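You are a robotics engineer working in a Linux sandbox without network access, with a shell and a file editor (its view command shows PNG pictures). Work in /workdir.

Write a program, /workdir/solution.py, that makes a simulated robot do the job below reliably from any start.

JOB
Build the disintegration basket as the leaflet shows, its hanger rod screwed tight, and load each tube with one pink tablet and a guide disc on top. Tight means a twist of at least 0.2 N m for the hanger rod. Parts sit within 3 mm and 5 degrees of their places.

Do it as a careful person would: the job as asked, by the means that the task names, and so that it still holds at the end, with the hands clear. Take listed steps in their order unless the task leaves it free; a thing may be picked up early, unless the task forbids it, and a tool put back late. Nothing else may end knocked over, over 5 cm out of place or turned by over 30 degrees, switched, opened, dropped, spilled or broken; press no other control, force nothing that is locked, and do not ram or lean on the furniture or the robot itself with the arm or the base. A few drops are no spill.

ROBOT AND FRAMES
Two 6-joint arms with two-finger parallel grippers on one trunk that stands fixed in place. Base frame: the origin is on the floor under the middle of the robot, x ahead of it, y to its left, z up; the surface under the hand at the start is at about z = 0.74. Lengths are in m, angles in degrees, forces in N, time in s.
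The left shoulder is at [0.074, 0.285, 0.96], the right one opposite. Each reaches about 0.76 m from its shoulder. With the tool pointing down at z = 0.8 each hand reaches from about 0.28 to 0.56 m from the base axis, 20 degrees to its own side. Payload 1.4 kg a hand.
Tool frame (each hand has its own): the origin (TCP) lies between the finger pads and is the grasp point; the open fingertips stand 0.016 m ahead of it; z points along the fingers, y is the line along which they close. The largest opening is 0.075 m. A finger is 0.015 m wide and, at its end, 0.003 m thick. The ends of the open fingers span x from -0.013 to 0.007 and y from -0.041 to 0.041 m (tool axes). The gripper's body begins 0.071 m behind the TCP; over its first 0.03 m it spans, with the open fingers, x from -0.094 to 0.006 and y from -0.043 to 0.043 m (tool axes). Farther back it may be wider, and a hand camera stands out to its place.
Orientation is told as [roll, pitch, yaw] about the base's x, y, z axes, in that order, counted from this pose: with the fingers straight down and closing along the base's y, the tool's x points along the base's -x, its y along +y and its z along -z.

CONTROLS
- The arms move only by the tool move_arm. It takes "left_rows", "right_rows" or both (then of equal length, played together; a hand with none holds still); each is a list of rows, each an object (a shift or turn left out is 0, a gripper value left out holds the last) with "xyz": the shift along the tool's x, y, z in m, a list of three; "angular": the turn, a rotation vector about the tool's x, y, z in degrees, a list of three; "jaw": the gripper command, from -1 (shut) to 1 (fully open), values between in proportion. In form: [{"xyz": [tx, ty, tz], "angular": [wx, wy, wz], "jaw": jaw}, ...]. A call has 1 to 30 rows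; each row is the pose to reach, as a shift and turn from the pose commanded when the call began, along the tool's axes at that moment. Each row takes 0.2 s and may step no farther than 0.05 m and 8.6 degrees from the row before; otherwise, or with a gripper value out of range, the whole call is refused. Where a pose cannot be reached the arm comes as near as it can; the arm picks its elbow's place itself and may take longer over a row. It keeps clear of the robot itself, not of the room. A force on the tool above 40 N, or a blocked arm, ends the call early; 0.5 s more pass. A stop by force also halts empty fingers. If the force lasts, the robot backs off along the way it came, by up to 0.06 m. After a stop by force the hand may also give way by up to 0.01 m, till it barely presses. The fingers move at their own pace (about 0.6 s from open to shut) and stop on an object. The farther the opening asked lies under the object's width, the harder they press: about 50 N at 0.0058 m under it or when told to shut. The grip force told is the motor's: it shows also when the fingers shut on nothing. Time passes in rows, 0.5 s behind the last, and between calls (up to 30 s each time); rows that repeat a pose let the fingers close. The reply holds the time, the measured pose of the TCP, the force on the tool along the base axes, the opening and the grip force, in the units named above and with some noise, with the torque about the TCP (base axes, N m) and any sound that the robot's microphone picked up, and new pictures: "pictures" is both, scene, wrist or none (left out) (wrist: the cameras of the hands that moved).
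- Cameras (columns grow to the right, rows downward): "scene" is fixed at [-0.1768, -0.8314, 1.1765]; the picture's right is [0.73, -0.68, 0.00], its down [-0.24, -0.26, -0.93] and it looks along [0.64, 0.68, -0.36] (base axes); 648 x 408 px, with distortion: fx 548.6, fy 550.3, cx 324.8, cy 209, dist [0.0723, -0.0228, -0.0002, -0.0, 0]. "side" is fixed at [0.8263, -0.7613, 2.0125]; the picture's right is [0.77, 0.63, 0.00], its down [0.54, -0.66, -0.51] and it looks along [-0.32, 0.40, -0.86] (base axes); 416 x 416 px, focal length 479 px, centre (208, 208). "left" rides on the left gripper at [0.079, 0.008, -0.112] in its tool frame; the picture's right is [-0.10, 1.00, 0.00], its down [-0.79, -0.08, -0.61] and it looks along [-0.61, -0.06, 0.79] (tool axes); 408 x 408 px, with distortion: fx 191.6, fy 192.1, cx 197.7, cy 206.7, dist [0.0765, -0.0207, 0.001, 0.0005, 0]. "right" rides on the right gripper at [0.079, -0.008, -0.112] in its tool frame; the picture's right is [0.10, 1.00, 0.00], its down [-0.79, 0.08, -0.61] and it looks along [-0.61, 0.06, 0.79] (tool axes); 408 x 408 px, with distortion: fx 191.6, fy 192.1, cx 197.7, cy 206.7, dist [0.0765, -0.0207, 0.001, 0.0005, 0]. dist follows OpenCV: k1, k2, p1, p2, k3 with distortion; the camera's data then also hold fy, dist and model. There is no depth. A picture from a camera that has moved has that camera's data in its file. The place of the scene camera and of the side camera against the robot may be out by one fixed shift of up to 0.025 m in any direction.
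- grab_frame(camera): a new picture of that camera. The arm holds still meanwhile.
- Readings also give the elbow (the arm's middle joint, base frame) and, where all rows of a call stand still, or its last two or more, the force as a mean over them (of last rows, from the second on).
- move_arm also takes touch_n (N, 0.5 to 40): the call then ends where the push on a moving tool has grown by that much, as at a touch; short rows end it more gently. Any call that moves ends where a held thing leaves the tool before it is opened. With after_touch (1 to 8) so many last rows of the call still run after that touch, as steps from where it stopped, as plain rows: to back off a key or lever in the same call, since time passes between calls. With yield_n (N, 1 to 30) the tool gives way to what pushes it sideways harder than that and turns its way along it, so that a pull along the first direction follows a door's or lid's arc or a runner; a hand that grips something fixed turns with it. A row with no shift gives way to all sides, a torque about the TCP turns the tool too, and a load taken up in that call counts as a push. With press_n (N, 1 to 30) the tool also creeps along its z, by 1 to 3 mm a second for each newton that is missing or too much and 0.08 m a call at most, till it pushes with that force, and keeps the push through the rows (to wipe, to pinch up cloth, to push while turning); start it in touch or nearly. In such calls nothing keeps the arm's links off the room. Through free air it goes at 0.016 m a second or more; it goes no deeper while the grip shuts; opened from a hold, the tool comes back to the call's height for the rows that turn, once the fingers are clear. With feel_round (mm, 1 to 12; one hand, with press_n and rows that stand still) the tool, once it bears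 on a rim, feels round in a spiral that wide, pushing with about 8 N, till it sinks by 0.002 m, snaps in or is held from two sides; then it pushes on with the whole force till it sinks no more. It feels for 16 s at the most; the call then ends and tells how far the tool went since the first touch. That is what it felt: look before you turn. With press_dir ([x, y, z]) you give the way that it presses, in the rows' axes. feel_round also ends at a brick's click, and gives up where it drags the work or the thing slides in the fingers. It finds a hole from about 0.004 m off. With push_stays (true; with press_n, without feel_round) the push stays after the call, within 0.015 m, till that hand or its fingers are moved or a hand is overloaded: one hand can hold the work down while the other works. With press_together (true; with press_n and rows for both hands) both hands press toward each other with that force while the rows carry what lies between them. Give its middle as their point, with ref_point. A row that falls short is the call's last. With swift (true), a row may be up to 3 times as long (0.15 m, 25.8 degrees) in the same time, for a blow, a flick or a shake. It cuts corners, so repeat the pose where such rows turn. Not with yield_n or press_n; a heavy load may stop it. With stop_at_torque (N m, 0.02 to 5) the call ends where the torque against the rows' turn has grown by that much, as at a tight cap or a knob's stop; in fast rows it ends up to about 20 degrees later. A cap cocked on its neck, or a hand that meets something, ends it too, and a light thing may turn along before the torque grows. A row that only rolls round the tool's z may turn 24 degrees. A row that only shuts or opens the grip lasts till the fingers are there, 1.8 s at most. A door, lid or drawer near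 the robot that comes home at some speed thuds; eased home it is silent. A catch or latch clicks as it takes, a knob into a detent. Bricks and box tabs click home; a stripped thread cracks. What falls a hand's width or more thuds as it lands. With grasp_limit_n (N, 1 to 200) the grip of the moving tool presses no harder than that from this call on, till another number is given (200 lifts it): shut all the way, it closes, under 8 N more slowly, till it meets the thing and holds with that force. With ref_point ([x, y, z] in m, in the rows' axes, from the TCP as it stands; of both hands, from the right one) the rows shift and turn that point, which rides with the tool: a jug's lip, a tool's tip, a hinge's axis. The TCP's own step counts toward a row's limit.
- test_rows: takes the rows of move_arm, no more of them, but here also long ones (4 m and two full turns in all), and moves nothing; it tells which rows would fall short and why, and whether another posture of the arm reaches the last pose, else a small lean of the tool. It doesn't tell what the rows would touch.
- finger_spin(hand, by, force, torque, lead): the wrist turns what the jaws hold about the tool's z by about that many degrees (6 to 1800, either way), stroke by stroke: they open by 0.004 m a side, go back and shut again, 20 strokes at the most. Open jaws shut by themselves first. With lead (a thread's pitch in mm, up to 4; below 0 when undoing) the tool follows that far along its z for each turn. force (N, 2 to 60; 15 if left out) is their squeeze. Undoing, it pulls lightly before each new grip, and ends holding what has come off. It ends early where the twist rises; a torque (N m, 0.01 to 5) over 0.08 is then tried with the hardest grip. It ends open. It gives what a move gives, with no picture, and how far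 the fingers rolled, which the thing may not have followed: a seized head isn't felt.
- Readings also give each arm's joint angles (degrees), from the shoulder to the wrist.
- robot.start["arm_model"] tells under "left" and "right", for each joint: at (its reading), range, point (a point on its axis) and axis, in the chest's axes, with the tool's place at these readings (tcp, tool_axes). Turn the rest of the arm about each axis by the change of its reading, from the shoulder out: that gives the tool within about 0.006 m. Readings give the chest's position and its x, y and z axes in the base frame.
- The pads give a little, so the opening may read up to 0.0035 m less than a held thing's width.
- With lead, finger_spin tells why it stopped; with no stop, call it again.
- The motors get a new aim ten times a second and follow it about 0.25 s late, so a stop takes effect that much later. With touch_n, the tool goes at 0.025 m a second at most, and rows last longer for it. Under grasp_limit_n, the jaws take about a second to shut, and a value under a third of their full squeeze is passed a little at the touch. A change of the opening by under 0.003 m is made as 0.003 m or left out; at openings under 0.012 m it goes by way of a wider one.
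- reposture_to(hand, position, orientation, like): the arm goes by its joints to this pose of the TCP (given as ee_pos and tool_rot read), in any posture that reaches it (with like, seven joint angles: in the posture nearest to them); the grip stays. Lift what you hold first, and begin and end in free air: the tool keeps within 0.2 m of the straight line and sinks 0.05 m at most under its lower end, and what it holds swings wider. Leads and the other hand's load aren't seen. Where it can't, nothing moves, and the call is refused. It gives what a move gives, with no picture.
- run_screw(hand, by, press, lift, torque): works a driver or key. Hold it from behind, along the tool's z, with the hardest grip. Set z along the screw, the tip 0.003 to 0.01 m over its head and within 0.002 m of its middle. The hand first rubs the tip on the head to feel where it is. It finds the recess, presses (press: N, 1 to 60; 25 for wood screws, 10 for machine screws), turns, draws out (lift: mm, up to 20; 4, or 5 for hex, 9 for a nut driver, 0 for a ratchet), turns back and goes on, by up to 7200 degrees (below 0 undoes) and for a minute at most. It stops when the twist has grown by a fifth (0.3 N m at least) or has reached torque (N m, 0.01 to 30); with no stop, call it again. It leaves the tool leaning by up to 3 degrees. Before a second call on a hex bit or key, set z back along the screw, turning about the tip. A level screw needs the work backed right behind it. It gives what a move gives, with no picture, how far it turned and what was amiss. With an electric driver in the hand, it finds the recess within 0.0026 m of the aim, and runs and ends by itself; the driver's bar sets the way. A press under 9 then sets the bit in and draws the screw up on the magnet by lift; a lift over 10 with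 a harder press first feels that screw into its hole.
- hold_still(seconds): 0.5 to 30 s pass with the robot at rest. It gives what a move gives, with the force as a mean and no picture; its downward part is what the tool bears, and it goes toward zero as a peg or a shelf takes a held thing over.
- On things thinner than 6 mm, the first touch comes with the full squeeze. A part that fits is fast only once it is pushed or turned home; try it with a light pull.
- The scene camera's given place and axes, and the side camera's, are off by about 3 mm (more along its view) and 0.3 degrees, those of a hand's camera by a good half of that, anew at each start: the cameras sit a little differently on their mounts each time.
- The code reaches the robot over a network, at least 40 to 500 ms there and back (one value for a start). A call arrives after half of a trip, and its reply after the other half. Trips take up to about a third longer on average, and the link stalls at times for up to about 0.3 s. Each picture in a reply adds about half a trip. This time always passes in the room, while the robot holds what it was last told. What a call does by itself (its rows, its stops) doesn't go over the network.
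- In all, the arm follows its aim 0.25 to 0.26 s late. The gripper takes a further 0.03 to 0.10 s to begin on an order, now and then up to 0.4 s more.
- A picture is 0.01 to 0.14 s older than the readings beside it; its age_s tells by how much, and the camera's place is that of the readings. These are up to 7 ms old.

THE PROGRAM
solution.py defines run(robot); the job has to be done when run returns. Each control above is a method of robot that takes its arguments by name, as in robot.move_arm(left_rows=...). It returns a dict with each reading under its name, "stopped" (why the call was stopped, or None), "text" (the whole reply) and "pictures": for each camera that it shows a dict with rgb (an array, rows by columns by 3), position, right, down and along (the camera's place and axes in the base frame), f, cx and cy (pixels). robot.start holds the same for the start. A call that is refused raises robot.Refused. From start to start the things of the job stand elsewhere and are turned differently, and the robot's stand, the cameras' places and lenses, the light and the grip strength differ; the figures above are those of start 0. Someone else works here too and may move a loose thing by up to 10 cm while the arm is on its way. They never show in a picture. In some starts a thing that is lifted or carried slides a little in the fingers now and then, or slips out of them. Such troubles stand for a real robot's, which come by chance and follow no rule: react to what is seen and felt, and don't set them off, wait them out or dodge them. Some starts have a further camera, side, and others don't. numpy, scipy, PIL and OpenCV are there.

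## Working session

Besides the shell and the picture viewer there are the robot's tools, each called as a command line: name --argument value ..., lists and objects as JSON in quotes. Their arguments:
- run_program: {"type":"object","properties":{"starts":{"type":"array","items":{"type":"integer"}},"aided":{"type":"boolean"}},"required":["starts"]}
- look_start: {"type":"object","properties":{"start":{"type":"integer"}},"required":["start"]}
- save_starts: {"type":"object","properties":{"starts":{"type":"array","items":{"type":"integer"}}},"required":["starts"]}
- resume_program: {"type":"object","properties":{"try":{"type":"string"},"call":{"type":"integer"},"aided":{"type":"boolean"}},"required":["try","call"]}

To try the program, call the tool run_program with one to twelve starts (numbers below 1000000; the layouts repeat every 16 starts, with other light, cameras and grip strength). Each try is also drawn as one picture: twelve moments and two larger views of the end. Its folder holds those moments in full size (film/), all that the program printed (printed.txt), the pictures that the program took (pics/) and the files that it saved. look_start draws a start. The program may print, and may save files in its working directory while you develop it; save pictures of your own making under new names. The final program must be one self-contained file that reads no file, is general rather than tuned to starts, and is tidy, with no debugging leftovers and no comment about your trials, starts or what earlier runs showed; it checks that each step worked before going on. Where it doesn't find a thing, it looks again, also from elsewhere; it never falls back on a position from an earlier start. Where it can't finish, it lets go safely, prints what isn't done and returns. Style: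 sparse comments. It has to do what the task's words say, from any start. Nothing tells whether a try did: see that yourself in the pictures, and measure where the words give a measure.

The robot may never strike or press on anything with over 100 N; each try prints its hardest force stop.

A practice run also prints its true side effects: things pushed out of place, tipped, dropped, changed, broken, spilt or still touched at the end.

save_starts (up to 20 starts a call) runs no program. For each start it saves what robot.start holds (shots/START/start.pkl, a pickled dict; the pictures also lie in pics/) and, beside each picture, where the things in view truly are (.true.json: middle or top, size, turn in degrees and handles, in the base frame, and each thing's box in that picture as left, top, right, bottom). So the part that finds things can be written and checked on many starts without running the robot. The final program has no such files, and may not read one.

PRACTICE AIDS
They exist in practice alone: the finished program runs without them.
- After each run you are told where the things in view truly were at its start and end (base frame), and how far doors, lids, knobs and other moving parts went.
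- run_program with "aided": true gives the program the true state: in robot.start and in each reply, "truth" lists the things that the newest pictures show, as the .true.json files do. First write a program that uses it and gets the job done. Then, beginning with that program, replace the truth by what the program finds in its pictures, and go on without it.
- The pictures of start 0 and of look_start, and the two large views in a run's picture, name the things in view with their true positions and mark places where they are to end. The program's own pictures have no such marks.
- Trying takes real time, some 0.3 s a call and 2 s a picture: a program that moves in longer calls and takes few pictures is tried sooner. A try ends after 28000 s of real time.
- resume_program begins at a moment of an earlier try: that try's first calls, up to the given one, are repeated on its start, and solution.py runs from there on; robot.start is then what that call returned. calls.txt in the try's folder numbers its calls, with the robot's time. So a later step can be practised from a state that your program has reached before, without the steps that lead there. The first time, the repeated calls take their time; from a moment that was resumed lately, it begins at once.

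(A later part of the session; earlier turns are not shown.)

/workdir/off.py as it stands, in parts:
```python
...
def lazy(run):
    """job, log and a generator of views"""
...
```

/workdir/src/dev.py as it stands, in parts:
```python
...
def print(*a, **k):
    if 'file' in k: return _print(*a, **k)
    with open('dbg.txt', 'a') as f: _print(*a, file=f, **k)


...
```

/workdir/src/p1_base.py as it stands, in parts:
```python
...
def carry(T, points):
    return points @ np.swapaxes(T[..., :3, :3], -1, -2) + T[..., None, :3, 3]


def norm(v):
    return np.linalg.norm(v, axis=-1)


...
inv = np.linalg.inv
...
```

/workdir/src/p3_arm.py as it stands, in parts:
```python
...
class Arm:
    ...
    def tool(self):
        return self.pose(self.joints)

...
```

```bash
cd /workdir && cat src/p9_job.py src/z_run.py src/dev.py
```

```text
# ---------------------------------------------------------------- the job

SEATS = {TUBE: at(HOLES) @ shift(z=TUBE_LEN / 2 - POCKET_DEPTH),
         LID: shift(z=np.array([LID_TOP])),
         ROD: shift(z=np.array([HUB_TOP + 4 * MM])),
         TABLET: at(HOLES) @ shift(z=LID_TOP + 8 * MM),
         DISC: at(HOLES) @ shift(z=LID_TOP + DISC_THICK / 2)}
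RISE = {TUBE: 0.09, LID: 0.025, ROD: 0.1, TABLET: 0.04, DISC: 0.045}
SEAT_GAPE = 6 * MM
STROKE_STEP = 5 * DEG
MOST_STROKES, MOST_WIPES, MOST_EARLY_DRAGS, MOST_STEPS = 30, 8, 5, 90
TIGHT_READING = 0.36  # N m, with up to 0.1 of joint friction in it


class Job(Hands):
    def __init__(self, robot):
        super().__init__(robot)
        self.empty = {kind: list(range(len(seats))) for kind, seats in SEATS.items()}
        self.tight, self.drags = False, 0

    @property
    def wanted(self):
        return {kind: len(seats) for kind, seats in self.empty.items()}

    def seat(self, kind, k, solids):
        pose = self.base @ SEATS[kind][k]
        return Goal(kind, pose, solids, RISE[kind], SEAT_GAPE, failures=self.failures_of(kind, pose[:3, 3]))

    def order_pockets(self):
        """Leaves those pockets till last that can be reached between their neighbours."""
        left, order = list(self.empty[TUBE]), []
        while left:
            def cost(k):
                others = [solid for j in left if j != k for solid in TUBE.solids(self.base @ SEATS[TUBE][j])]
                return min(self.seat(TUBE, k, self.fixed + others).table(arm)[0].min() for arm in self.arms)
            order.insert(0, min(left, key=cost))
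            left.remove(order[0])
        self.empty[TUBE] = order

    @staticmethod
    def displacement(view, shape, pose, room, name, least=0.35):
        """How something shows displaced from where the calibration has it."""
        fit = Fit([view], shape, pose, room)
        print('  ' + name, round(fit.quality, 2), fit.count, (fit.place - pose[:3, 3]) * 1e3, untwist(fit.pose @ inv(pose))[3:] / DEG)  #D
        if fit.quality < least:
            raise Setback(f'the {name} is not in its place')
        return fit.pose @ inv(pose)

    def see_base(self, view):
        return self.displacement(view, lambda eye: base_shape(eye, HOLES[self.empty[TUBE]]), self.base, slack(2, 2, 0.3, 0.3), 'lower plate')

    def see_lid(self, view):
        return self.displacement(view, lid_shape, self.base @ SEATS[LID][0], slack(2, 1, 0.3, 1), 'top plate', 0.15)

    def start(self, thing):
        kind = thing.kind
        return Goal(kind, thing.pose, self.solids(thing), kind.lift, GAPE, 2, self.failures_of(kind, thing.place))

    def rests(self, start):
        return rests_for(start.kind, free_spots(self.arms, start.solids, self.base), start.solids)

    def is_wedged(self, thing):
        """Whether a tablet is too near a wall to lie flat."""
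        walls = [solid for solid in self.fixed if solid.pose[2, 3] + solid.half[2] > thing.place[2]]
        return thing.kind is TABLET and any(solid.distance(thing.place) < TABLET_R + 0.5 * MM for solid in walls)

    def fetch(self, thing):
        """Brings a thing to a better place, in an unusual grip or by dragging it. Tells whether there was a way."""
        start, tries = self.start(thing), self.failures_of(thing.kind, thing.place)
        drag = self.plan_drag(thing, start.solids) if self.is_wedged(thing) or tries % 3 == 0 else None
        leg = None if drag else odd_leg(self.arms, start, self.rests(start), np.random.default_rng(len(self.failures)))
        print('FETCH', thing.kind.name, thing.place * 1e3, leg and (leg.arm.side, round(float(leg.cost), 1), round(np.arccos(-leg.pick[2, 2]) / DEG), round(np.arccos(-leg.place[2, 2]) / DEG)), 'call', self.robot.n)  #D
        if leg:
            self.pick(thing, leg)
            self.set_down(leg)
            return True
        drag = self.plan_drag(thing, start.solids) if drag is None else drag
        if drag:
            self.drags += 1
            self.drag(thing, *drag)
            self.look_round(self.wanted)
        return bool(drag)

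    def next_in_lee(self):
        """A thing that had better be taken before the basket stands in the way."""
        for thing in self.loose[::-1]:
            if thing.in_lee is None:
                parts = (TUBE,) if thing.kind in (TUBE, LID) else (TUBE, LID, ROD)
                basket = [solid for kind in parts for seat in SEATS[kind] for solid in kind.solids(self.base @ seat)]
                thing.in_lee = thing.kind is not ROD and self.awkwardness(thing.kind, thing.pose, self.fixed + self.fences + basket) > 14
            if thing.in_lee and thing.merit > 0.35 and self.failures_of(thing.kind, thing.place) < 2:
                return thing

    def fit_next(self, kind):
        """Takes the handiest thing of a kind to a seat, or as far as one grip allows."""
        things = [thing for thing in self.loose if thing.kind is kind]
        urgent = self.next_in_lee() if kind is TUBE and self.drags < MOST_EARLY_DRAGS else None
        if urgent and urgent.kind is not TUBE:
            self.failures.append((urgent.kind, urgent.place))
            return self.fetch(urgent)
        if not things:
            self.failures.append((None, np.zeros(3)))
            raise Setback(f'no {kind.name} is in sight')
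        solids = self.solids()
        seats = {self.seat(kind, k, solids): k for k in self.empty[kind][:1 if kind is TUBE else 6]}
        failures = {thing: self.failures_of(kind, thing.place) for thing in things}
        starts = {self.start(thing): thing for thing in ([urgent] if urgent else things)}
        start, end = min(itertools.product(starts, seats),
                         key=lambda pair: (min(best_leg(self.arms, *pair).cost, 30) + 5 * max(failures[starts[pair[0]]] - 1, 0)
                                           + 30 * (starts[pair[0]].merit < 0.35)))
        thing = starts[start]
        self.failures.append((kind, thing.place))
        leg = first_leg(self.arms, start, end, self.rests(start))
        print(kind.name.upper(), seats[end], thing.place * 1e3, leg and (leg.arm.side, round(float(leg.cost), 1), leg.end is end, round(np.arccos(-leg.pick[2, 2]) / DEG), round(np.arccos(-leg.place[2, 2]) / DEG)), 'call', self.robot.n)  #D
        if leg is None or failures[thing] % 3 == 2 or (self.is_wedged(thing) and failures[thing] < 2):
            if self.fetch(thing):
                return
            if leg is None:
                raise Setback(f'the {kind.name} cannot be reached')
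        self.pick(thing, leg)
        if leg.end is not end:
            return self.set_down(leg)
        self.failures[-1] = kind, end.pose[:3, 3]
        {TUBE: self.seat_tube, LID: self.seat_lid, ROD: self.seat_rod, TABLET: self.drop_tablet, DISC: self.drop_disc}[kind](leg)
        if kind in (TUBE, LID, ROD):
            thing.pose = end.pose
            self.fitted.append(thing)
        elif not self.holds(kind, seats[end]):
            raise Setback(f'the {kind.name} has missed its tube')
        self.failures.pop()
        self.empty[kind].remove(seats[end])

    def set_down(self, leg):
        arm = leg.arm
        tool = self.line_up(leg, self.bring(leg), lambda view: np.eye(4), shift(z=5.5 * MM))
        arm.push(tool, arm.pressing(2 * MM) @ shift(z=-2 * MM) @ tool)
        thing = self.let_go(arm, GAPE)
        thing.pose, thing.in_lee = self.on_support(leg.end.pose, thing.kind, 0.012), False
        self.loose.append(thing)

    def seat_tube(self, leg):
        arm = leg.arm
        self.enter(leg, self.see_base, POCKET_DEPTH, POCKET_DEPTH)
        self.let_go(arm, SEAT_GAPE)
        self.robot.tag = 'out'  #D
        self.displacement(arm.look(), rim_shape, leg.end.pose, slack(1.5, 1, 0.01, 0.01), 'tube')

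    def seat_lid(self, leg):
        arm = leg.arm
        self.enter(leg, self.see_base, RECESS_DEPTH, RECESS_DEPTH)
        lid = self.let_go(arm, GAPE)
        self.robot.tag = 'out'  #D
        fit = Fit([arm.look()], lid_shape, leg.end.pose, slack(3, 3, 2, 3))
        off = untwist(inv(leg.end.pose) @ fit.pose)
        print('  seated', round(fit.quality, 2), off / ([MM] * 3 + [DEG] * 3))  #D
        if fit.quality < 0.35 or abs(off[:3]).max() > 3 * MM or norm(off[3:5]) > 2 * DEG or abs(off[5]) > 5 * DEG:
            lid.pose = fit.pose
            self.loose.append(lid)
            raise Setback('the top plate is not seated')

    def seat_rod(self, leg):
        """Once the hub guides the rod, it is held lightly, so that it follows the bore and does not bind."""
        arm = leg.arm
        tool = self.enter(leg, self.see_lid, ROD_LEN - 4 * MM, 8 * MM)
        arm.jaws(0, grasp_limit_n=10)
        height = arm.miss(tool)[2]
        arm.sink(shift(z=height) @ tool, np.linspace(0, height, 9)[1:], 7 * MM)
        print('  stud', arm.miss(tool)[:3] * 1e3, arm.reply[arm.side + '_finger_force'])  #D
        self.let_go(arm, GAPE, 0.03)
        self.robot.tag = 'out'  #D
        self.displacement(arm.look(), rod_shape, leg.end.pose, slack(1, 3, 0.3, 0.01), 'rod', 0.2)

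    def plan_stroke(self):
        """The arm and the grips, about the knob's underside, of the best quarter turn clockwise."""
        knob = Goal(ROD, at(self.base[:3, 3]) @ shift(z=HUB_TOP), self.solids(self.fitted[-1]), 0.04, GAPE)
        strokes = []
        for arm, lean in itertools.product(self.arms, range(10, 55, 5)):
            grips = rot(Z, np.arange(30, -30, -1) * STROKE_STEP) @ grip(lean, 15 * MM)
            costs = knob.judge(arm, knob.pose @ grips) + lean / 30
            strokes += [(costs[k:k + 19].max(), arm, grips[k:k + 19]) for k in range(len(grips) - 18)]
        cost, arm, grips = min(strokes, key=lambda stroke: stroke[0])
        if cost == np.inf:
            raise Setback('the knob cannot be turned')
        return arm, grips

    def plate_turn(self, view):
        """How far the top plate is turned clockwise from its place."""
        seat = self.base @ SEATS[LID][0]
        fits = [Fit([view], lid_shape, seat @ rot(Z, turn * DEG), slack(2, 2, 0.5, 4)) for turn in (0, -7, -14, -21)]
        print('  turn', [(f.count, round(bearing((inv(seat) @ f.pose)[:3, 0]) / DEG, 1)) for f in fits])  #D
        return -bearing((inv(seat) @ max(fits, key=lambda fit: fit.count).pose)[:3, 0])

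    def stroke(self, arm, tools):
        """Turns the knob, slowly once it resists, and back if the top plate comes along. Tells whether to go on."""
        arm.glide(shift(z=-2 * MM) @ tools[1:], pace=0.035, stop_at_torque=0.25)
        for step in range(norm(untwist(inv(tools) @ arm.tool)[:, 3:]).argmin() + 1, len(tools)):
            arm.glide(tools[[step]], look=True)
            torque, turn = arm.reply[arm.side + '_torque'][2], self.plate_turn(arm.look())
            print('  snug', step, torque)  #D
            if turn > 3.5 * DEG:
                arm.glide(tools[[max(step - round(turn / STROKE_STEP), 0)]])
                return False
            if torque > TIGHT_READING:
                self.tight = True
                return False
        return True

    def tighten(self):
        """Turns the knob in quarter turns until the twist is well over what is asked."""
        arm, grips = self.plan_stroke()
        knob = self.base[:3, 3] + [0, 0, HUB_TOP]
        self.robot.tag = 'knob'  #D
        view = self.go(arm, arm.solve(shift(z=0.04) @ at(knob) @ grips[0]), ROD.width + GAPE, look=True)
        tools = at(carry(self.see_lid(view), knob[None])[0]) @ grips
        arm.descend(tools[0], (0.02, 0.008, 0.003))
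        for _ in range(MOST_STROKES):
            arm.creep(shift(z=MM) @ tools[0])
            arm.jaws(0, 4, grasp_limit_n=60)
            go_on = self.grips(arm, ROD) and self.stroke(arm, tools)
            print('STROKE', _, arm.opening, arm.reply[arm.side + '_torque'], arm.miss(tools[0])[2] * 1e3)  #D
            arm.jaws(ROD.width + GAPE)
            if not go_on:
                break
            arm.glide(tools[::-1], pace=0.035)
        arm.take_lead()
        arm.rise(0.04)
        if not self.tight:
            raise Setback('the rod did not come tight')

    def drop_tablet(self, leg):
        arm = leg.arm
        self.line_up(leg, self.bring(leg), self.see_lid, np.eye(4), 1.5 * MM)
        self.let_go(arm, SEAT_GAPE, 0.025)

    def drop_disc(self, leg):
        """Stirs the disc lightly on the mouth of its hole, which is hardly wider, until it sinks in."""
        arm, pose = leg.arm, self.bring(leg)
        for deep_enough in (2.7 * MM, 2 * MM, 1.5 * MM):
            tool = self.line_up(leg, pose, self.see_lid, shift(z=4 * MM))
            arm.push(tool, shift(z=-2 * MM) @ tool)
            print('  touch', arm.miss(tool)[:3] * 1e3)  #D
            press = arm.pressing(3 * MM)
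            for _ in range(3):
                arm.stir(press @ tool, np.linspace(1, 2.5, 16) * MM)
                miss = arm.miss(tool)[:3]
                print('  stir1', miss * 1e3)  #D
                if miss[2] < -0.7 * MM:
                    break
                press = at(miss * [-1, -1, 0]) @ press
            arm.stir(press @ shift(z=-3.5 * MM) @ tool, np.linspace(2, 1, 12) * MM)
            print('  stir2', arm.miss(tool)[:3] * 1e3)  #D
            self.robot.tag = 'in'; arm.look()  #D
            if arm.miss(tool)[2] < -deep_enough:
                break
            arm.rise(0.012)
        else:
            raise Setback('the disc does not go in')
        self.let_go(arm, SEAT_GAPE, 0.025)

    def over_hole(self, hole, height, sight_cost):
        """The arm and the pose that best hold shut fingertips this high over a hole."""
        goal = Goal(DISC, hole @ shift(z=-DISC_THICK / 2), self.solids(), 0.035 - height, -DISC.width, sight_cost)
        grips = np.array([tip_grip(lean, DISC_THICK / 2 + height) for lean in LEANS])
        options = [(cost + lean / 20 + 2 * (arm is not self.active), arm, tool)
                   for arm in self.arms for cost, tool, lean in zip(*goal.options(arm, grips), LEANS)]
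        cost, arm, tool = min(options, key=lambda option: option[0])
        if cost == np.inf:
            raise Setback('a hole cannot be reached')
        return arm, tool

    def stuck_disc(self, hole):
        """Looks into a hole. Returns the pose of a disc that sticks in it, or None if the green of the tube shows."""
        arm, tool = self.over_hole(hole, 0.03, 8)
        self.robot.tag = 'check'  #D
        view = self.go(arm, arm.solve(tool), 0, look=True)
        seen = self.see_lid(view) @ hole

        def tint(*radii):
            points = np.vstack([circle((0, 0, 0), radius * MM, 24, view.eye)[0] for radius in radii])
            red, green, _ = sample(view.colour, view.pixel(carry(seen, points))).T
            return np.median(1 - red / (green + 0.01))

        disc, clearness = match_bores(view, seen @ shift(z=-1.5 * MM), np.diag(slack(0.7, 1, 14, 0.01)))
        print('  hole', round(tint(2, 4, 6) - tint(14.5), 3), round(clearness, 2), round(np.arccos(disc[2, 2]) / DEG), (disc - seen)[:3, 3] * 1e3, [(t['centre'][2], t['tilt']) for t in arm.reply.get('truth', []) if 'disc' in t['name'] and norm(t['centre'][:2] - hole[:2, 3]) < 0.018])  #D
        if tint(2, 4, 6) - tint(14.5) < 0.06 or (clearness > 0.15 and disc[2, 2] > np.cos(40 * DEG)):
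            return hole @ inv(seen) @ disc

    def wipe(self, hole, disc):
        """Strokes a disc that has stuck in the mouth of its hole toward its high side, so that it drops."""
        arm, tool = self.over_hole(hole, 4 * MM, 0)
        self.robot.tag = 'wipe'  #D
        view = self.go(arm, arm.solve(shift(z=0.03) @ tool), 0, look=True)
        uphill = -unit(disc[:3, 2] * [1, 1, 0])
        top = carry(disc, BORES[:1])[0] - hole[:3, 3]
        start = self.see_lid(view) @ at(top + 3 * MM * uphill) @ shift(z=-4 * MM) @ tool
        arm.descend(start, (0.015, 0.009, 0.006))
        arm.push(*[at(way * MM * uphill) @ shift(z=-3 * MM) @ start for way in range(0, 13, 1)])
        print('  wipe', arm.miss(start)[:3] * 1e3, uphill)  #D
        arm.rise(0.02)

    def look_down(self, hole):
        """Takes a camera straight over a tube. Returns the kind of part that lies uppermost at its bottom, if any."""
        random = np.random.default_rng(len(self.failures))
        height, spin, aside, nod = random.uniform([0.09, -np.pi, -0.5, -0.6], [0.2, np.pi, 0.5, -0.3], (8000, 4)).T
        cameras = hole @ shift(z=height) @ rot(X, np.pi) @ rot(Z, spin) @ rot(Y, aside) @ rot(X, nod)
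        options = []
        for arm in self.arms:
            joints = arm.solve(cameras @ inv(arm.mount), 5 * DEG)
            costs = norm(joints - arm.joints) + 10 * height + stretch_cost(joints) + 3 * (arm is not self.active)
            best = np.argsort(costs)[:min(400, np.isfinite(costs).sum())]
            gaps = np.maximum(self.room(arm, joints[best], self.solids(), 0), 1e-4)
            options += [(costs[k] + 0.1 / gap, arm, joints[k]) for k, gap in zip(best, gaps) if gap > 0.015]
        if not options:
            raise Setback('a tube cannot be looked into')
        _, arm, joints = min(options, key=lambda option: option[0])
        self.robot.tag = 'down'  #D
        view = self.go(arm, joints, 0, look=True)
        tablet_top = self.see_lid(view) @ hole @ shift(z=TABLET_THICK - POCKET_DEPTH - LID_TOP)
        u, v = grid(*[np.arange(-10, 11) * MM] * 2)
        bottom = carry(tablet_top, np.c_[u, v, 0 * u][np.hypot(u, v) <= 10 * MM])
        pink = np.quantile(sample(view.pink / (view.grey + 0.05), view.pixel(bottom)), 0.88)
        clearness = match_bores(view, tablet_top @ shift(z=DISC_THICK / 2), np.diag(slack(1, 2, 3, 0.01)))[1]
        print('  DOWN', round(pink, 2), round(clearness, 2), (view.eye - hole[:3, 3]) * 1e3, [(t['name'][-6:], t['centre'][2]) for t in arm.reply.get('truth', []) if t['name'][-4:] in ('disc', 'blet') and norm(t['centre'][:2] - hole[:2, 3]) < 0.018])  #D
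        return TABLET if pink > 0.25 else DISC if clearness > 0.2 else None

    def holds(self, kind, k):
        """Whether a tube holds its tablet, or its disc; a disc that sticks in the mouth is freed."""
        hole = self.base @ shift(z=LID_TOP) @ at(HOLES[k])
        for _ in range(MOST_WIPES):
            uppermost = self.look_down(hole)
            if uppermost or kind is TABLET:
                return uppermost is kind
            disc = self.stuck_disc(hole)
            if disc is None:
                return True
            self.wipe(hole, disc)
        raise Setback('a disc sticks in its hole')

    @property
    def kind(self):
        """The kind of part whose turn it is."""
        return next((kind for kind in SEATS if self.empty[kind] or (kind is ROD and not self.tight)), None)

    def empty_hand(self):
        """Draws the working hand back, and sets down what it still holds."""
        arm = self.active
        if arm is None:
            return
        if arm.held and not self.grips(arm, arm.held.kind):
            arm.held = None
        with suppress(Setback):
            arm.rise(0.09 if arm.held and arm.held.kind is ROD else 0.03)
        if arm.held:
            solids = self.solids()
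            rests = rests_for(arm.held.kind, free_spots(self.arms, solids, self.base), solids)
            options = [(*rest.options(arm, inv(arm.hold)[None]), rest) for rest in rests]
            _, tools, rest = min(options, key=lambda option: option[0][0])
            self.set_down(SimpleNamespace(arm=arm, place=tools[0], end=rest))

    def set_up(self):
        for arm in self.arms:
            arm.travel([arm.station(*PARK)], opening=0)
        self.look_round(self.wanted, self.calibrate(self.survey(SURVEY)))
        self.order_pockets()

    def recover(self):
        """Finds out anew where things are; a missing tablet or disc may have fallen into a tube."""
        self.empty_hand()
        self.look_round(self.wanted)
        kind = self.kind
        if kind in (TABLET, DISC):
            missing = self.in_sight(kind) < len(self.empty[kind])
            for k in list(self.empty[kind]):
                if (missing or self.failures_of(kind, (self.base @ SEATS[kind][k])[:3, 3])) and self.holds(kind, k):
                    self.empty[kind].remove(k)

    def work(self):
        if self.base is None:
            self.set_up()
        upset = False
        for _ in range(MOST_STEPS):
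            if self.kind is None:
                break
            self.robot.dump(self)  #D
            try:
                if upset:
                    self.recover()
                elif self.empty[self.kind]:
                    self.fit_next(self.kind)
                else:
                    self.tighten()
                upset = False
            except (Setback, self.robot.Refused) as setback:
                print('SETBACK', setback, 'call', self.robot.n)  #D
                upset = True

    def finish(self):
        with suppress(Setback, self.robot.Refused):
            self.empty_hand()
        with suppress(Setback, self.robot.Refused):
            if self.active:
                self.park()

    def undone(self):
        tasks = [f'{count} x {kind.name} to be put in' for kind, count in self.wanted.items() if count]
        return tasks + ['the rod to be screwed tight'] * (not self.tight)


def run(robot):
    job = Job(robot)
    try:
        job.work()
    except (Setback, robot.Refused) as setback:
        print('Stopped:', setback)
    job.finish()
    print('Not done: ' + '; '.join(job.undone()) if job.undone() else 'The basket is built and loaded.')


# ================================================================ development only
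import pickle as _pickle, time as _time, traceback as _tb, io as _io, base64 as _b64, sys as _sys
np.set_printoptions(precision=2, suppress=True, linewidth=200)
_print = print
RESUME = None


class Halt(Exception):
    pass


def print(*a, **k):
    if 'file' in k: return _print(*a, **k)
    with open('dbg.txt', 'a') as f: _print(*a, file=f, **k)


class _P(_pickle.Pickler):
    def persistent_id(s, o):
        if isinstance(o, Logged): return 'robot'
        if isinstance(o, dict) and 'stopped' in o and 'text' in o: return 'reply'
        if isinstance(o, (type, Kind)):
            return next((n for n, v in globals().items() if v is o and n != 'SimpleNamespace'), None)


def undump(data, robot):
    u = _pickle.Unpickler(_io.BytesIO(data))
    u.persistent_load = lambda n: robot if n == 'robot' else robot.start if n == 'reply' else globals()[n]
    return u.load()


class Logged:
    def __init__(s, robot, first=0):
        s._r = robot; s.start = robot.start; s.Refused = robot.Refused; s.log = [('start', {}, robot.start)]; s.tag = ''; s.first = first

    def __getattr__(s, name):
        def call(**kw):
            rep = getattr(s._r, name)(**kw)
            s.log.append((name, dict(kw, tag=s.tag), dict(rep)))
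            return rep
        return call

    @property
    def n(s): return s.first + len(s.log) - 1

    def dump(s, job):
        with open(f'st{s.n}.pkl', 'wb') as f: _P(f).dump(job)
        print('DUMP', s.n)

    def save(s, **extra):
        _pickle.dump(dict(log=s.log, first=s.first, **extra), open('log.pkl', 'wb'))


def main(job):
    job.work()
    job.finish()
    _print('undone', job.undone())


def run(robot):
    robot = Logged(robot, RESUME[0] if RESUME else 0)
    job = undump(_b64.b64decode(RESUME[1]), robot) if RESUME else Job(robot)
    try:
        main(job)
    except Halt:
        pass
    except Exception:
        _tb.print_exc(file=_sys.stdout)
    robot.dump(job)
    robot.save()
```

```bash
cd /workdir && cat g.sh s.sh && ls runs | tail -8 && grep -E "^DISC|  top|tips|width|SETBACK|touch|stir|load" runs/034_start53/dbg.txt | awk '/^DISC/{f=1} f' | cut -c1-110 | head -120
```

```text
#!/bin/bash
# g.sh run [from-regex]: compact debug log
sed 's/ \+/ /g' runs/$1/dbg.txt | awk -v p="${2:-.}" '$0~p{on=1} on{ if ($1=="glide") {sub(/\] lead.*/,"]"); print substr($0,1,60)} else print substr($0,1,120)}'
#!/bin/bash
# s.sh run [pattern]: short log
grep -E "${2:-^[A-Z][A-Z]|^[a-z]}" runs/$1/dbg.txt | grep -v "^DUMP" | cut -c1-${3:-170}
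030_start54
031_start49
032_start36
032_start37
033_start37
034_start39
034_start41
034_start53
DISC 2 [ 546.96 -309.06  758.89] ('right', 6.2, True, 30, 30) call 875
  top -1.0546574958981263
  tips 5.048767786251042 [-0.22  0.56  0.33]
  width 0.0191 37.6
  load 0.12 [-0.66 -0.47 -1.15] [ 0.22  2.87 -0.12]
  top plate 0.79 156 [-1.19  0.74 -0.3 ] [ 0.01  0.01 -0.47]
  load 0.09 [-0.42  0.08  0.43] [-0.62 -0.79  0.4 ]
  top plate 0.62 87 [-1.32  0.79 -0.73] [0.08 0.06 0.11]
  touch [ 0.56 -1.14  0.69]
  stir1 [ 1.62 -0.99  0.97]
  stir1 [ 1.73 -1.02  0.64]
  stir1 [ 1.7  -1.05  0.7 ]
  stir2 [ 1.39 -0.38  0.65]
  load 0.09 [-0.11 -0.    0.28] [-0.06 -1.71  0.05]
  top plate 0.65 90 [-1.4   0.31 -0.12] [ 0.05 -0.02 -0.29]
  load 0.08 [-0.25 -0.02  0.03] [ 0.1  -1.52 -0.05]
  top plate 0.65 90 [-0.76 -0.22 -0.57] [ 0.07  0.06 -0.44]
  load 0.05 [ 0.19 -0.02 -0.  ] [-0.24  1.8   0.11]
  top plate 0.57 73 [-1.43  0.43 -0.09] [ 0.1   0.12 -0.28]
  touch [ 0.3  -0.32 -0.02]
  stir1 [-0.38 -1.25 -1.23]
  stir2 [-1.17 -1.71 -3.64]
  top plate 0.5 58 [-0.    0.27 -0.41] [0.   0.22 0.26]
DISC 5 [ 539.5  -400.87  758.97] ('right', 7.3, True, 30, 30) call 933
  top -1.5395348411754832
  tips 3.9625771646822585 [ 0.39 -0.55  0.26]
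  width 0.0191 37.4
  load 0.07 [-0.28 -0.52 -0.33] [-0.27  2.18  0.15]
  top plate 0.69 134 [-0.76  1.1  -0.34] [-0.29 -0.13 -0.54]
  top plate 0.78 144 [-0.8   0.67 -0.74] [-0.17  0.06 -0.48]
  top plate 0.74 137 [-0.45  0.51 -0.8 ] [-0.14 -0.07 -0.47]
  touch [1.62 1.34 1.57]
  stir1 [1.63 2.15 1.65]
  stir1 [-1.23  0.84  1.22]
  stir1 [-2.44 -1.44 -1.13]
  stir2 [-2.28 -1.7  -3.56]
  top plate 0.52 65 [-0.37 -0.15 -1.16] [ 0.03  0.05 -0.16]
DISC 1 [ 543.1  -354.96  758.79] ('right', 7.7, True, 30, 30) call 972
  top -1.8192806322522963
  tips 4.053286717553085 [0.2  0.68 0.15]
  width 0.0191 37.6
  load 0.03 [-0.38 -0.31 -0.58] [-0.01 -0.2   0.  ]
  top plate 0.77 152 [-1.06  0.92 -0.52] [-0.19  0.01 -0.45]
  load 0.03 [-0.36 -0.4  -0.59] [ 0.33  1.33 -0.19]
  top plate 0.68 95 [-0.4   0.78 -0.35] [-0.16  0.04 -0.26]
  touch [ 0.25  0.32 -0.37]
  stir1 [-1.38  0.32 -1.95]
  stir2 [-1.45  0.4  -4.88]
  top plate 0.59 128 [ 0.43  0.6  -0.67] [-0.    0.01 -0.91]
DISC 3 [ 549.6  -263.04  758.84] ('right', 8.8, True, 30, 30) call 1003
  top -1.7345751428891725
  tips 3.7354728146102536 [-0.71  0.29 -0.28]
  width 0.0191 36.7
  load 0.02 [-0.6  -0.26 -0.4 ] [-0.08  1.84  0.04]
  top plate 0.78 156 [-0.29 -0.02 -0.12] [ 0.15 -0.04 -0.28]
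  load 0.04 [-0.14 -0.19 -0.85] [ 0.37  2.37 -0.2 ]
  top plate 0.72 92 [-0.47  0.44 -0.58] [ 0.15 -0.   -0.37]
  load 0.02 [-0.48 -0.51  0.1 ] [ 0.31  0.61 -0.18]
  top plate 0.73 101 [-1.    0.83 -0.83] [ 0.13  0.02 -0.17]
  load 0.03 [-0.14 -0.65 -0.57] [ 0.58  1.87 -0.32]
  top plate 0.7 95 [-0.07 -1.   -0.46] [ 0.13  0.07 -0.36]
  load 0.03 [-0.48 -0.5  -0.22] [ 0.44 -0.02 -0.26]
  top plate 0.74 102 [-0.38  0.1  -0.62] [ 0.11  0.02 -0.22]
  touch [0.23 0.55 0.05]
  stir1 [0.91 1.06 0.13]
  stir1 [-0.52  0.48  0.26]
  stir1 [-0.69  0.74  0.23]
  stir2 [ 1.27  1.67 -0.26]
  load 0.02 [-0.65 -0.44 -0.17] [ 0.18  0.49 -0.1 ]
  top plate 0.81 125 [-0.32 -0.23 -0.5 ] [ 0.13  0.03 -0.25]
  load 0.02 [-0.43 -0.56 -0.71] [ 0.15  2.06 -0.09]
  top plate 0.73 102 [-0.35 -0.01 -0.56] [ 0.08  0.01 -0.26]
  load 0.02 [-0.66 -0.26 -0.24] [ 0.14  0.11 -0.08]
  top plate 0.74 101 [-0.3  -0.73 -0.58] [ 0.1   0.07 -0.3 ]
  load 0.02 [-0.59 -0.43 -0.52] [-0.03  0.95  0.02]
  top plate 0.73 97 [-0.5   0.21 -0.64] [ 0.09  0.06 -0.36]
  load 0.02 [-0.39 -0.44 -0.54] [ 0.59  0.79 -0.34]
  top plate 0.74 104 [-0.22 -0.62 -0.56] [ 0.1   0.04 -0.34]
  touch [0.14 0.46 0.15]
  stir1 [ 0.22  0.83 -0.01]
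  stir1 [ 0.09  0.97 -0.19]
  stir1 [ 0.22 -1.51  0.81]
  stir2 [-0.12 -1.42 -2.5 ]
  top plate 0.38 83 [-0.28  0.21 -1.16] [ 0.07 -0.03  0.89]
  top plate 0.78 153 [-1.04  0.9  -0.28] [-0.07 -0.05 -0.36]
DISC 4 [ 552.86 -217.09  758.77] ('right', 12.2, True, 40, 40) call 1103
  top 0.7326553371907347
  tips 7.219676475930105 [0.72 0.24 0.41]
  width 0.0 36.5
SETBACK the disc was missed call 1120
DISC 4 [ 536.45 -446.76  758.84] ('right', 12.2, True, 40, 40) call 1136
  top -0.242655918578483
  tips 4.4900894402023175 [ 0.14  0.69 -1.43]
  width 0.019 37.4
  top plate 0.76 151 [-0.64  0.96 -0.89] [-0.06 -0.01 -0.13]
  top plate 0.68 122 [-0.69  2.19 -0.94] [0.   0.13 0.08]
  top plate 0.78 141 [-0.76  2.03 -0.79] [-0.1   0.05 -0.24]
  touch [ 1.49 -1.04  0.33]
  stir1 [ 1.44 -1.45  0.39]
  stir1 [ 1.4  -1.66 -0.03]
  stir1 [ 1.41 -1.81  0.42]
  stir2 [ 1.61 -2.13 -0.11]
  top plate 0.81 147 [-0.84  1.94 -0.33] [-0.09  0.02 -0.22]
  top plate 0.81 146 [-0.78  1.7  -1.06] [-0.06  0.13 -0.26]
  touch [2.49 0.35 1.98]
  stir1 [ 2.97 -1.1   0.3 ]
  stir1 [ 1.63 -1.27  0.43]
  stir1 [ 1.62 -1.56  0.48]
  stir2 [ 1.58 -1.48  0.31]
  top plate 0.85 152 [-0.43  1.08 -0.16] [-0.17 -0.1  -0.3 ]
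  top plate 0.83 150 [-0.51  0.67 -0.66] [-0.19 -0.   -0.47]
  touch [ 0.58 -0.38  0.65]
  stir1 [ 1.49 -1.34 -0.01]
  stir1 [ 1.28 -0.31  0.01]
  stir1 [ 0.98 -0.17  0.57]
  stir2 [ 1.48 -0.5  -0.27]
SETBACK the disc does not go in call 1208
  load 0.01 [-2.42 -0.19 -3.92] [ 0.13  6.54 -0.24]
  load 0.07 [ 0.27 -0.69  0.58] [ 0.19  9.7  -0.46]
  load 0.02 [ 1.23 -0.41 -0.3 ] [-0.24  6.4   0.17]
```

```bash
cd /workdir && cat off.py t28.py t36.py t68.py
```

```text
import glob,sys,os,json
exec(''.join(open(f).read() for f in sorted(glob.glob('/workdir/src/p[0-9]*.py'))+['/workdir/src/dev.py']));print=_print
def load(run):
    d=_pickle.load(open(glob.glob(f'/workdir/runs/{run}/log.pkl')[-1],'rb'));L=d['log']
    class R: start=L[0][2]
    arms=[Arm(R,s) for s in('left','right')];V=[]
    for i,(name,kw,rep) in enumerate(L):
        for a in arms:
            if a.side+'_width' in rep: a.take(rep)
            if i and a.side in (rep.get('pictures') or {}):
                v=View(a,rep['pictures'][a.side]);v.tag=kw.get('tag');v.i=i;v.rep=rep;V.append(v)
    return arms,V,d
def truth(d):
    T={}
    for name,kw,rep in d['log']:
        for t in rep.get('truth',[]): T[(t['name'],tuple(np.round(t['centre'],2)))]=t
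    return list(T.values())
def save(f,im): cv2.imwrite(f,np.clip(im,0,255).astype(np.uint8)[...,::-1] if im.ndim==3 else np.clip(im,0,255).astype(np.uint8))
def tile(ims,cols):
    ims=list(ims)+[ims[0]*0]*(-len(ims)%cols)
    return np.vstack([np.hstack(ims[k:k+cols]) for k in range(0,len(ims),cols)])
def calibrated(run):
    arms,V,d=load(run);C=Calibration(arms)
    for v in V:
        f=spot_base(v)
        if f:C.add(v,f)
    C.solve()
    for v in V:v.update()
    return arms,V,d,C
def lay(k):
    """calibrated survey of layout k; truth in my frame"""
    run=f'00[67]_start{k+16}';arms,V,d=load(run);c=_pickle.load(open('/workdir/v/cal16.pkl','rb'))[k];C=Calibration(arms);C.x=c['x']
    for arm,*e in zip(arms,*C.errors(C.x)): arm.root,arm.offset,arm.mount=e
    for v in V:v.update()
    g=inv(_pickle.load(open('/workdir/v/gauge.pkl','rb'))[run])
    T=[dict(t,p=carry(g,np.array([t['centre']]))[0]) for t in c['truth']]
    return arms,V,C,T
_lay=lay
def lay(k):
    arms,V,C,T=_lay(k)
    balance_colours(V,C.base)
    return arms,V,C,T
def state(run,call=None):
    fs=glob.glob(f'/workdir/runs/{run}*/st*.pkl');f=max(fs,key=lambda f:int(f.split('/st')[-1][:-4])) if call is None else [f for f in fs if f.endswith(f'/st{call}.pkl')][-1]
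    class R: start={}
    return undump(open(f,'rb').read(),R)
def replay(run):
    """job at the end, and the views of the run with its calibration"""
    job=state(run);d=_pickle.load(open(glob.glob(f'/workdir/runs/{run}*/log.pkl')[-1],'rb'));V=[]
    for i,(name,kw,rep) in enumerate(d['log']):
        for a in job.arms:
            if a.side+'_width' in rep: a.take(rep)
            rows=kw.get(a.side+'_rows')
            if rows and kw.get('pictures'): a.slack=0.
            if i and a.side in (rep.get('pictures') or {}):
                v=View(a,rep['pictures'][a.side]);v.tag=kw.get('tag');v.i=i+d.get('first',0);v.rep=rep;V.append(v)
    return job,V,d
def crop(v,p,size=(96,96),S=5,gain=1.3,fits=()):
    u=v.pixel(np.array(p)[None])[0].round();w,h=size
    im=cv2.resize(cv2.getRectSubPix(v.rgb,size,(float(u[0])+.5,float(u[1])+.5)),None,fx=S,fy=S,interpolation=cv2.INTER_CUBIC)*gain
    for (shape,T),c in zip(fits,[(255,0,0),(255,255,0),(0,255,0),(255,0,255)]):
        for pts in shape(carry(inv(T),v.eye[None])[0]).values():
            for q in (v.pixel(carry(T,pts[0]))-u+[w/2-1,h/2-1]+.5)*S: cv2.circle(im,tuple(q.round().astype(int).tolist()),1,c,-1)
    cv2.putText(im,f'{getattr(v,"i","")} {getattr(v,"tag","")}',(3,14),0,.5,(255,255,0),1)
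    return im
def surveyed(run):
    """job with the first stock-taking's views"""
    job,V,d=replay(run)
    n=min(int(f.split('/st')[-1][:-4]) for f in glob.glob(f'/workdir/runs/{run}*/st*.pkl'))
    return state(run,n),[v for v in V if v.i<=n],d
def lazy(run):
    """job, log and a generator of views"""
    job=state(run);d=_pickle.load(open(glob.glob(f'/workdir/runs/{run}*/log.pkl')[-1],'rb'))
    def gen(lo=0,hi=1e9,tags=None):
        for i,(name,kw,rep) in enumerate(d['log']):
            for a in job.arms:
                if a.side+'_width' in rep: a.take(rep)
                if kw.get(a.side+'_rows') and kw.get('pictures'): a.slack=0.
                c=i+d.get('first',0)
                if i and a.side in (rep.get('pictures') or {}) and lo<=c<=hi and (tags is None or kw.get('tag') in tags):
                    v=View(a,rep['pictures'][a.side]);v.tag=kw.get('tag');v.i=c;v.rep=rep;yield v
    return job,gen,d
import sys
exec(open('off.py').read())
# t28 run from to [size S cols]: crops round the finger tips
job,V,d=lazy(sys.argv[1]);a,b=int(sys.argv[2]),int(sys.argv[3]);V=V(a,b)
n=int(sys.argv[4]) if len(sys.argv)>4 else 100
S=int(sys.argv[5]) if len(sys.argv)>5 else 3
ims=[crop(v,(v.tool@shift(0.012,0,0.016))[:3,3],(n,n),S) for v in V if a<=v.i<=b]
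save('v/a.png',tile(ims,min(len(ims),1280//(n*S))))
import sys
exec(open('off.py').read())
# t36 run from to name: truth per call, compact
d=_pickle.load(open(glob.glob(f'/workdir/runs/{sys.argv[1]}*/log.pkl')[-1],'rb'));last=None
for i,(n,kw,rep) in enumerate(d['log']):
    c=i+d['first']
    if not int(sys.argv[2])<=c<=int(sys.argv[3]): continue
    s=' '.join(f"{t['name'].split()[-1]}({t['centre'][0]*1e3:.0f},{t['centre'][1]*1e3:.0f},{t['centre'][2]*1e3:.0f};{t.get('tilt')})" for t in rep.get('truth',[]) if any(k in t['name'] for k in sys.argv[4:]))
    side='left' if 'left_rows' in kw else 'right'
    if s!=last: print(c,kw.get('tag'),np.array(rep.get(side+'_ee_pos',[0]))*1e3,s);last=s
import sys
exec(open('off.py').read())
ims=[]
for run in sys.argv[1:]:
    job,gen,d=lazy(run);V=list(gen(0,20))
    for a in job.arms:
        vs=[v for v in V if v.arm is a and v.opening<.001]
        tip=np.array([[7.5,0,16]])*MM
        u=vs[0].image_of(carry(inv(a.mount),tip))[0];u0=vs[0].image_of(carry(inv(CAMERA_MOUNT[a.side]),tip))[0]
        g=np.median([v.rgb.mean(2)/np.median(v.rgb.mean(2)[100:250]) for v in vs],0)
        c=u0.round();S=8
        im=cv2.resize(cv2.getRectSubPix(np.float32(g),(40,40),(c[0]+.5,c[1]+8.5)),None,fx=S,fy=S,interpolation=cv2.INTER_CUBIC)*180
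        im=np.dstack([im]*3)
        P=FINGER[(FINGER[:,0]>.007)&(FINGER[:,1]>0)&(FINGER[:,2]>-.012)];P=np.vstack([P,P*[1,-1,1]])
        for M,col in((CAMERA_MOUNT[a.side],(0,255,0)),(a.mount,(255,0,0))):
            for q in (vs[0].image_of(carry(inv(M),P))-c-[0,8]+19+.5)*S: cv2.circle(im,tuple(q.round().astype(int).tolist()),2,col,-1)
        cv2.putText(im,run+' '+a.side,(3,14),0,.5,(255,255,0),1)
        ims.append(im);print(run,a.side,u-u0,untwist(inv(CAMERA_MOUNT[a.side])@a.mount)/([MM]*3+[DEG]*3))
save('v/a.png',tile(ims,4))
```

```bash
cd /workdir && cat > t69.py <<'E'
import sys
exec(open('off.py').read())
# t69 run from to: held disc versus hole, truth and belief
job,gen,d=lazy(sys.argv[1]);a,b=int(sys.argv[2]),int(sys.argv[3])
T0={t['name']:t for t in d['log'][0][2].get('truth',[])}
for v in gen(a,b):
    T=v.rep.get('truth',[])
    tubes=[t for t in T if 'tube' in t['name'] and abs(t['centre'][2]-.799)<.003]
    for t in T:
        if 'disc' in t['name'] and t['centre'][2]>.83 and tubes:
            c=np.array(t['centre']);u=min(tubes,key=lambda u:norm((c-u['centre'])[:2]))
            print(v.i,v.tag,(c-u['centre'])[:2]*1e3,round(c[2]*1e3,1),t.get('tilt'),'tcp',v.tool[:3,3]*1e3, 'disc in tool',carry(inv(v.tool),c[None])[0]*1e3)
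E
python3 t69.py 034_start53 1136 1210; python3 t28.py 034_start53 1136 1210 80 4
```

```text
(no output)
```

View /workdir/v/a.png

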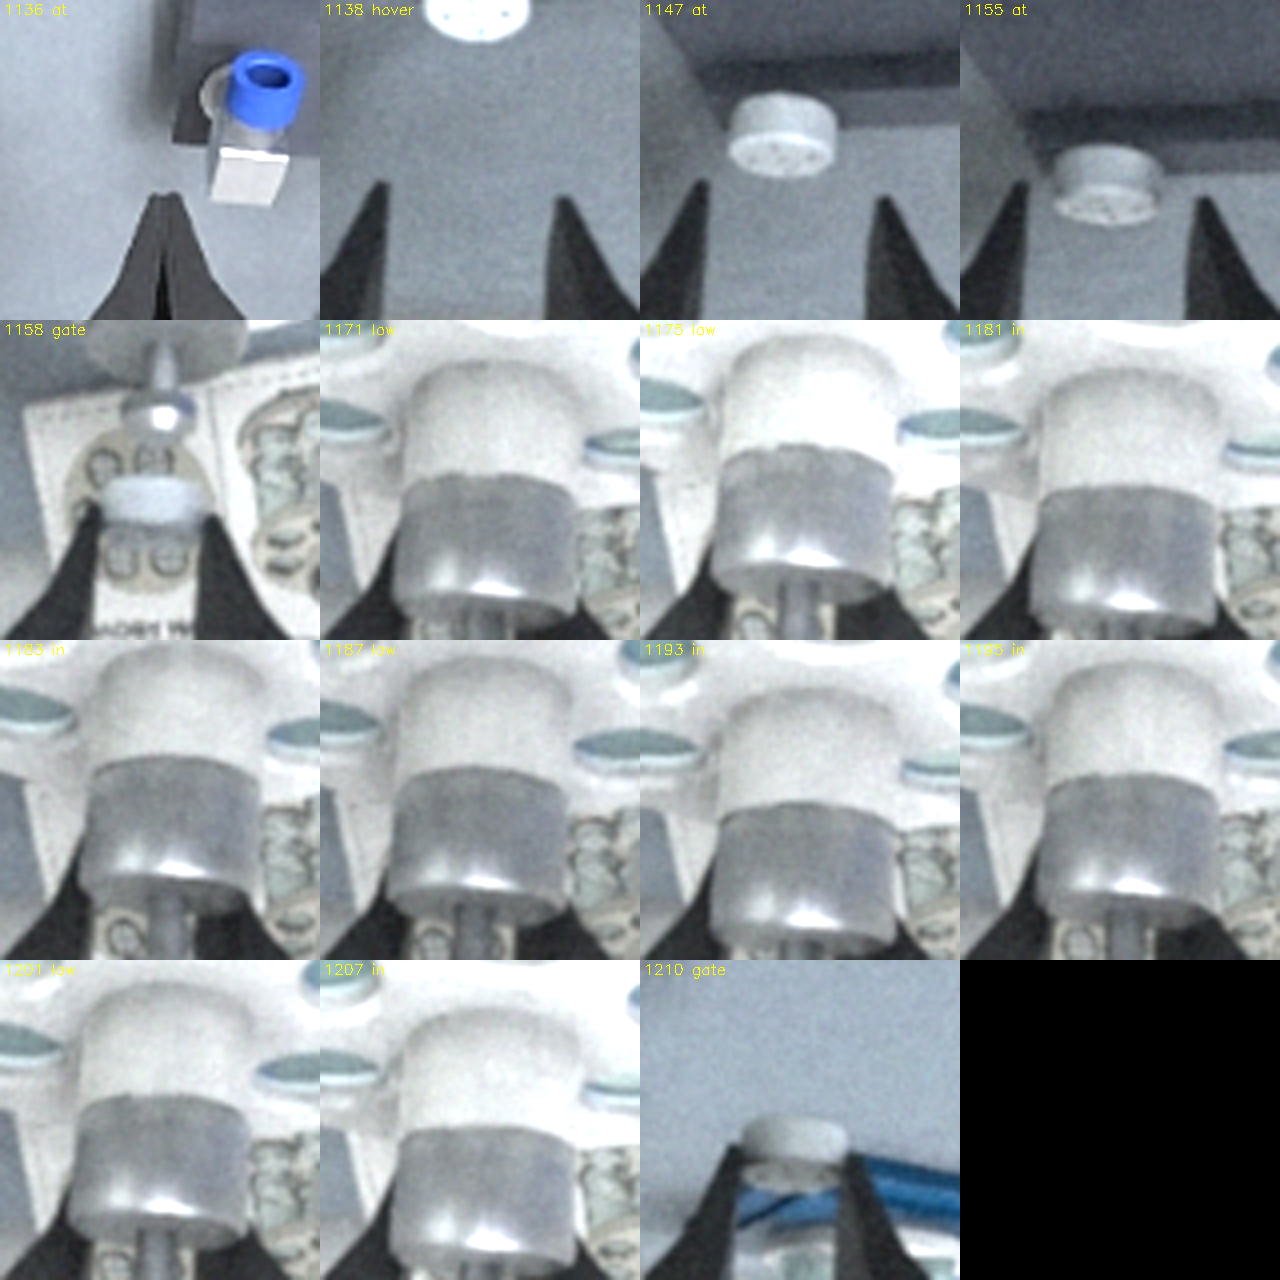

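```bash
cd /workdir && for r in runs/0{26,27,28,29,30,31,32,34}*; do [ -f $r/dbg.txt ] && grep -E "^DISC|  top -?[0-9]|touch|SETBACK|stir2|wipe|stir1" $r/dbg.txt | awk -v r=$(basename $r) '/^DISC/{if(s)print s; match($0,/\(.*\)/); s=r" "$2" "substr($0,RSTART,RLENGTH)" ";f=1;next} f&&/  top/{s=s sprintf("top %.1f ",$2)} f&&/touch/{s=s"|"} f&&/stir1/{s=s"."} f&&/wipe/{s=s"W"} f&&/SETBACK/{s=s" ["$4" "$5"]"} END{print s}'; done | cut -c1-110
```

```text
026_start33 1 ('right', np.float64(4.4), True, 0, 0) top 0.3 |.
026_start33 3 ('right', np.float64(4.7), True, 0, 0) top 0.2 |. [way call]
026_start33 5 ('right', np.float64(5.6), True, 20, 20) top -0.2 |.
026_start33 2 ('right', np.float64(6.0), True, 25, 25) top -0.2 |. [way call]
026_start33 0 ('right', np.float64(6.0), True, 15, 15) top -0.4 |.
026_start33 4 ('right', np.float64(6.2), True, 15, 15) top -0.1 |. [way call]

027_start34 1 ('right', 4.5, True, 0, 0) top -0.3  [plate is]
027_start34 1 ('right', 4.5, True, 0, 0) top -0.1 |.
027_start34 3 ('right', 4.7, True, 0, 0) top -0.5 |.
027_start34 2 ('left', 4.8, True, 0, 0) top -1.9 |.
027_start34 5 ('right', 5.3, True, 20, 20) top -0.5 |.
027_start34 4 ('left', 5.9, True, 25, 25) top -0.2  [was missed]
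027_start34 0 ('right', 6.0, True, 20, 20) top -1.1  [plate is]
027_start34 0 ('left', 4.8, True, 0, 0) top -1.5 |.
027_start34 4 ('right', 6.3, True, 20, 20) top -1.1 |.

027_start40 3 ('right', 4.6, True, 0, 0) top -1.7 |.
027_start40 1 ('right', 4.6, True, 0, 0) top -1.6 |.
027_start40 5 ('right', 5.4, True, 20, 20) top -2.1 |.
027_start40 2 ('right', 5.7, True, 15, 15) top -1.6 |.
027_start40 4 ('right', 6.1, True, 20, 20) top -1.6 |.
027_start40 0 ('right', 6.2, True, 20, 20) top -1.4 |.WW





030_start54 2 ('right', 6.1, True, 30, 30) top -0.4 |.|.
030_start54 1 ('left', 6.6, True, 30, 30) top -1.7 |.W
030_start54 3 ('right', 7.4, True, 30, 30) top -0.8 |.
030_start54 5 ('right', 7.6, True, 30, 30) top 0.0 |.|.|.
030_start54 4 ('left', 8.8, True, 35, 35) top -0.7 |.|.|. [does not]
030_start54 4 ('left', 5.9, True, 25, 25) top -1.8 |.
030_start54 0 ('left', 11.5, True, 45, 45) top -1.7 |.|.|. [does not]
030_start54 0 ('left', 7.1, True, 20, 20) top -1.5 |.
031_start49 1 ('right', 4.4, True, 0, 0) top 0.0 |.W
031_start49 3 ('right', 4.7, True, 0, 0) top 0.0 |.
031_start49 5 ('right', 5.3, True, 20, 20) top -0.3 |.
031_start49 2 ('right', 5.7, True, 15, 15) top -0.1 |.
031_start49 0 ('right', 5.8, True, 15, 15) top -0.4 |.|.
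031_start49 4 ('right', 5.8, True, 15, 15) top -0.2 |.
032_start36 3 ('left', 4.0, True, 0, 0) top -1.8 |.
032_start36 0 ('left', 4.3, True, 0, 0) top -1.3 |.
032_start36 4 ('left', 4.6, True, 10, 10) top -1.4 |.
032_start36 5 ('left', 5.1, True, 15, 15) top -1.5 |.
032_start36 1 ('left', 6.3, True, 25, 25) top -1.6 |.W
032_start36 2 ('left', 6.8, True, 30, 30) top -1.5 |.


034_start41 3 ('right', 4.4, True, 0, 0) top -0.5 |.
034_start41 1 ('right', 4.6, True, 0, 0) top -0.7 |.W
034_start41 0 ('right', 4.7, True, 0, 0) top -0.2 |.
034_start41 5 ('right', 4.9, True, 15, 15) top -0.3 |...
034_start41 4 ('right', 5.1, True, 10, 10) top -0.1 |.
034_start41 2 ('right', 6.0, True, 15, 15) top -0.0 |.
034_start53 2 ('right', 6.2, True, 30, 30) top -1.1 |...|.
034_start53 5 ('right', 7.3, True, 30, 30) top -1.5 |...
034_start53 1 ('right', 7.7, True, 30, 30) top -1.8 |.
034_start53 3 ('right', 8.8, True, 30, 30) top -1.7 |...|...
034_start53 4 ('right', 12.2, True, 40, 40) top 0.7  [was missed]
034_start53 4 ('right', 12.2, True, 40, 40) top -0.2 |...|...|... [does not]
034_start53 0 ('left', 10.0, True, 40, 40) top 0.0  [was missed]
034_start53 0 ('left', 10.1, True, 40, 40) top -1.1  [was missed]
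034_start53 0 ('left', 10.1, True, 40, 40) top -2.7  [was missed]
034_start53 0 ('left', 10.1, True, 40, 40) top 3.2  [was missed]
034_start53 0 ('left', 10.2, True, 40, 40) top -2.9 |.
034_start53 4 ('right', 12.3, True, 40, 40) top -0.7  [was missed]
034_start53 4 ('right', 13.8, True, 40, 40) top -1.0  [was missed]
034_start53 4 ('right', 12.5, True, 40, 40) top -2.0 |...|.|... [does not]
034_start53 4 ('right', 12.6, True, 40, 40) 
034_start53 4 ('right', 12.4, True, 40, 40) top -2.4  [was missed]
034_start53 4 ('right', 12.6, True, 40, 40) top -2.6  [was missed]
034_start53 4 ('right', 12.4, True, 40, 40) top -1.3  [was missed]
034_start53 4 ('right', 12.9, True, 40, 40) top -2.1 |...|...|... [does not]
034_start53 4 ('right', 16.2, True, 40, 40)  [arm was]
034_start53 4 ('right', 16.5, True, 40, 40) 
034_start53 4 ('right', 16.0, True, 40, 40) top -2.4 |...|...|... [does not]
034_start53 4 ('right', 14.8, True, 40, 40) top -1.9  [was missed]
034_start53 4 ('right', 14.8, True, 40, 40) top -2.0  [was missed]
034_start53 4 ('right', 14.4, True, 40, 40) top -1.1  [was missed]
034_start53 4 ('right', 14.8, True, 40, 40) top -0.6  [was missed]
034_start53 4 ('right', 14.8, True, 40, 40) top -2.0  [was missed]
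034_start53 4 ('right', 14.8, True, 40, 40) top -1.5  [was missed]
034_start53 4 ('right', 14.7, True, 40, 40) top -1.2  [was missed]
034_start53 4 ('right', 14.4, True, 40, 40) top -1.8  [was missed]
034_start53 4 ('right', 14.7, True, 40, 40) top -1.7 |...|...|... [does not]
034_start53 4 ('right', 13.0, True, 40, 40) top -1.6  [was missed]
034_start53 4 ('left', 12.8, True, 40, 40) top -0.3  [was missed]
034_start53 4 ('left', 12.7, True, 40, 40) top -0.5  [was missed]
034_start53 4 ('left', 12.7, True, 40, 40) 
```

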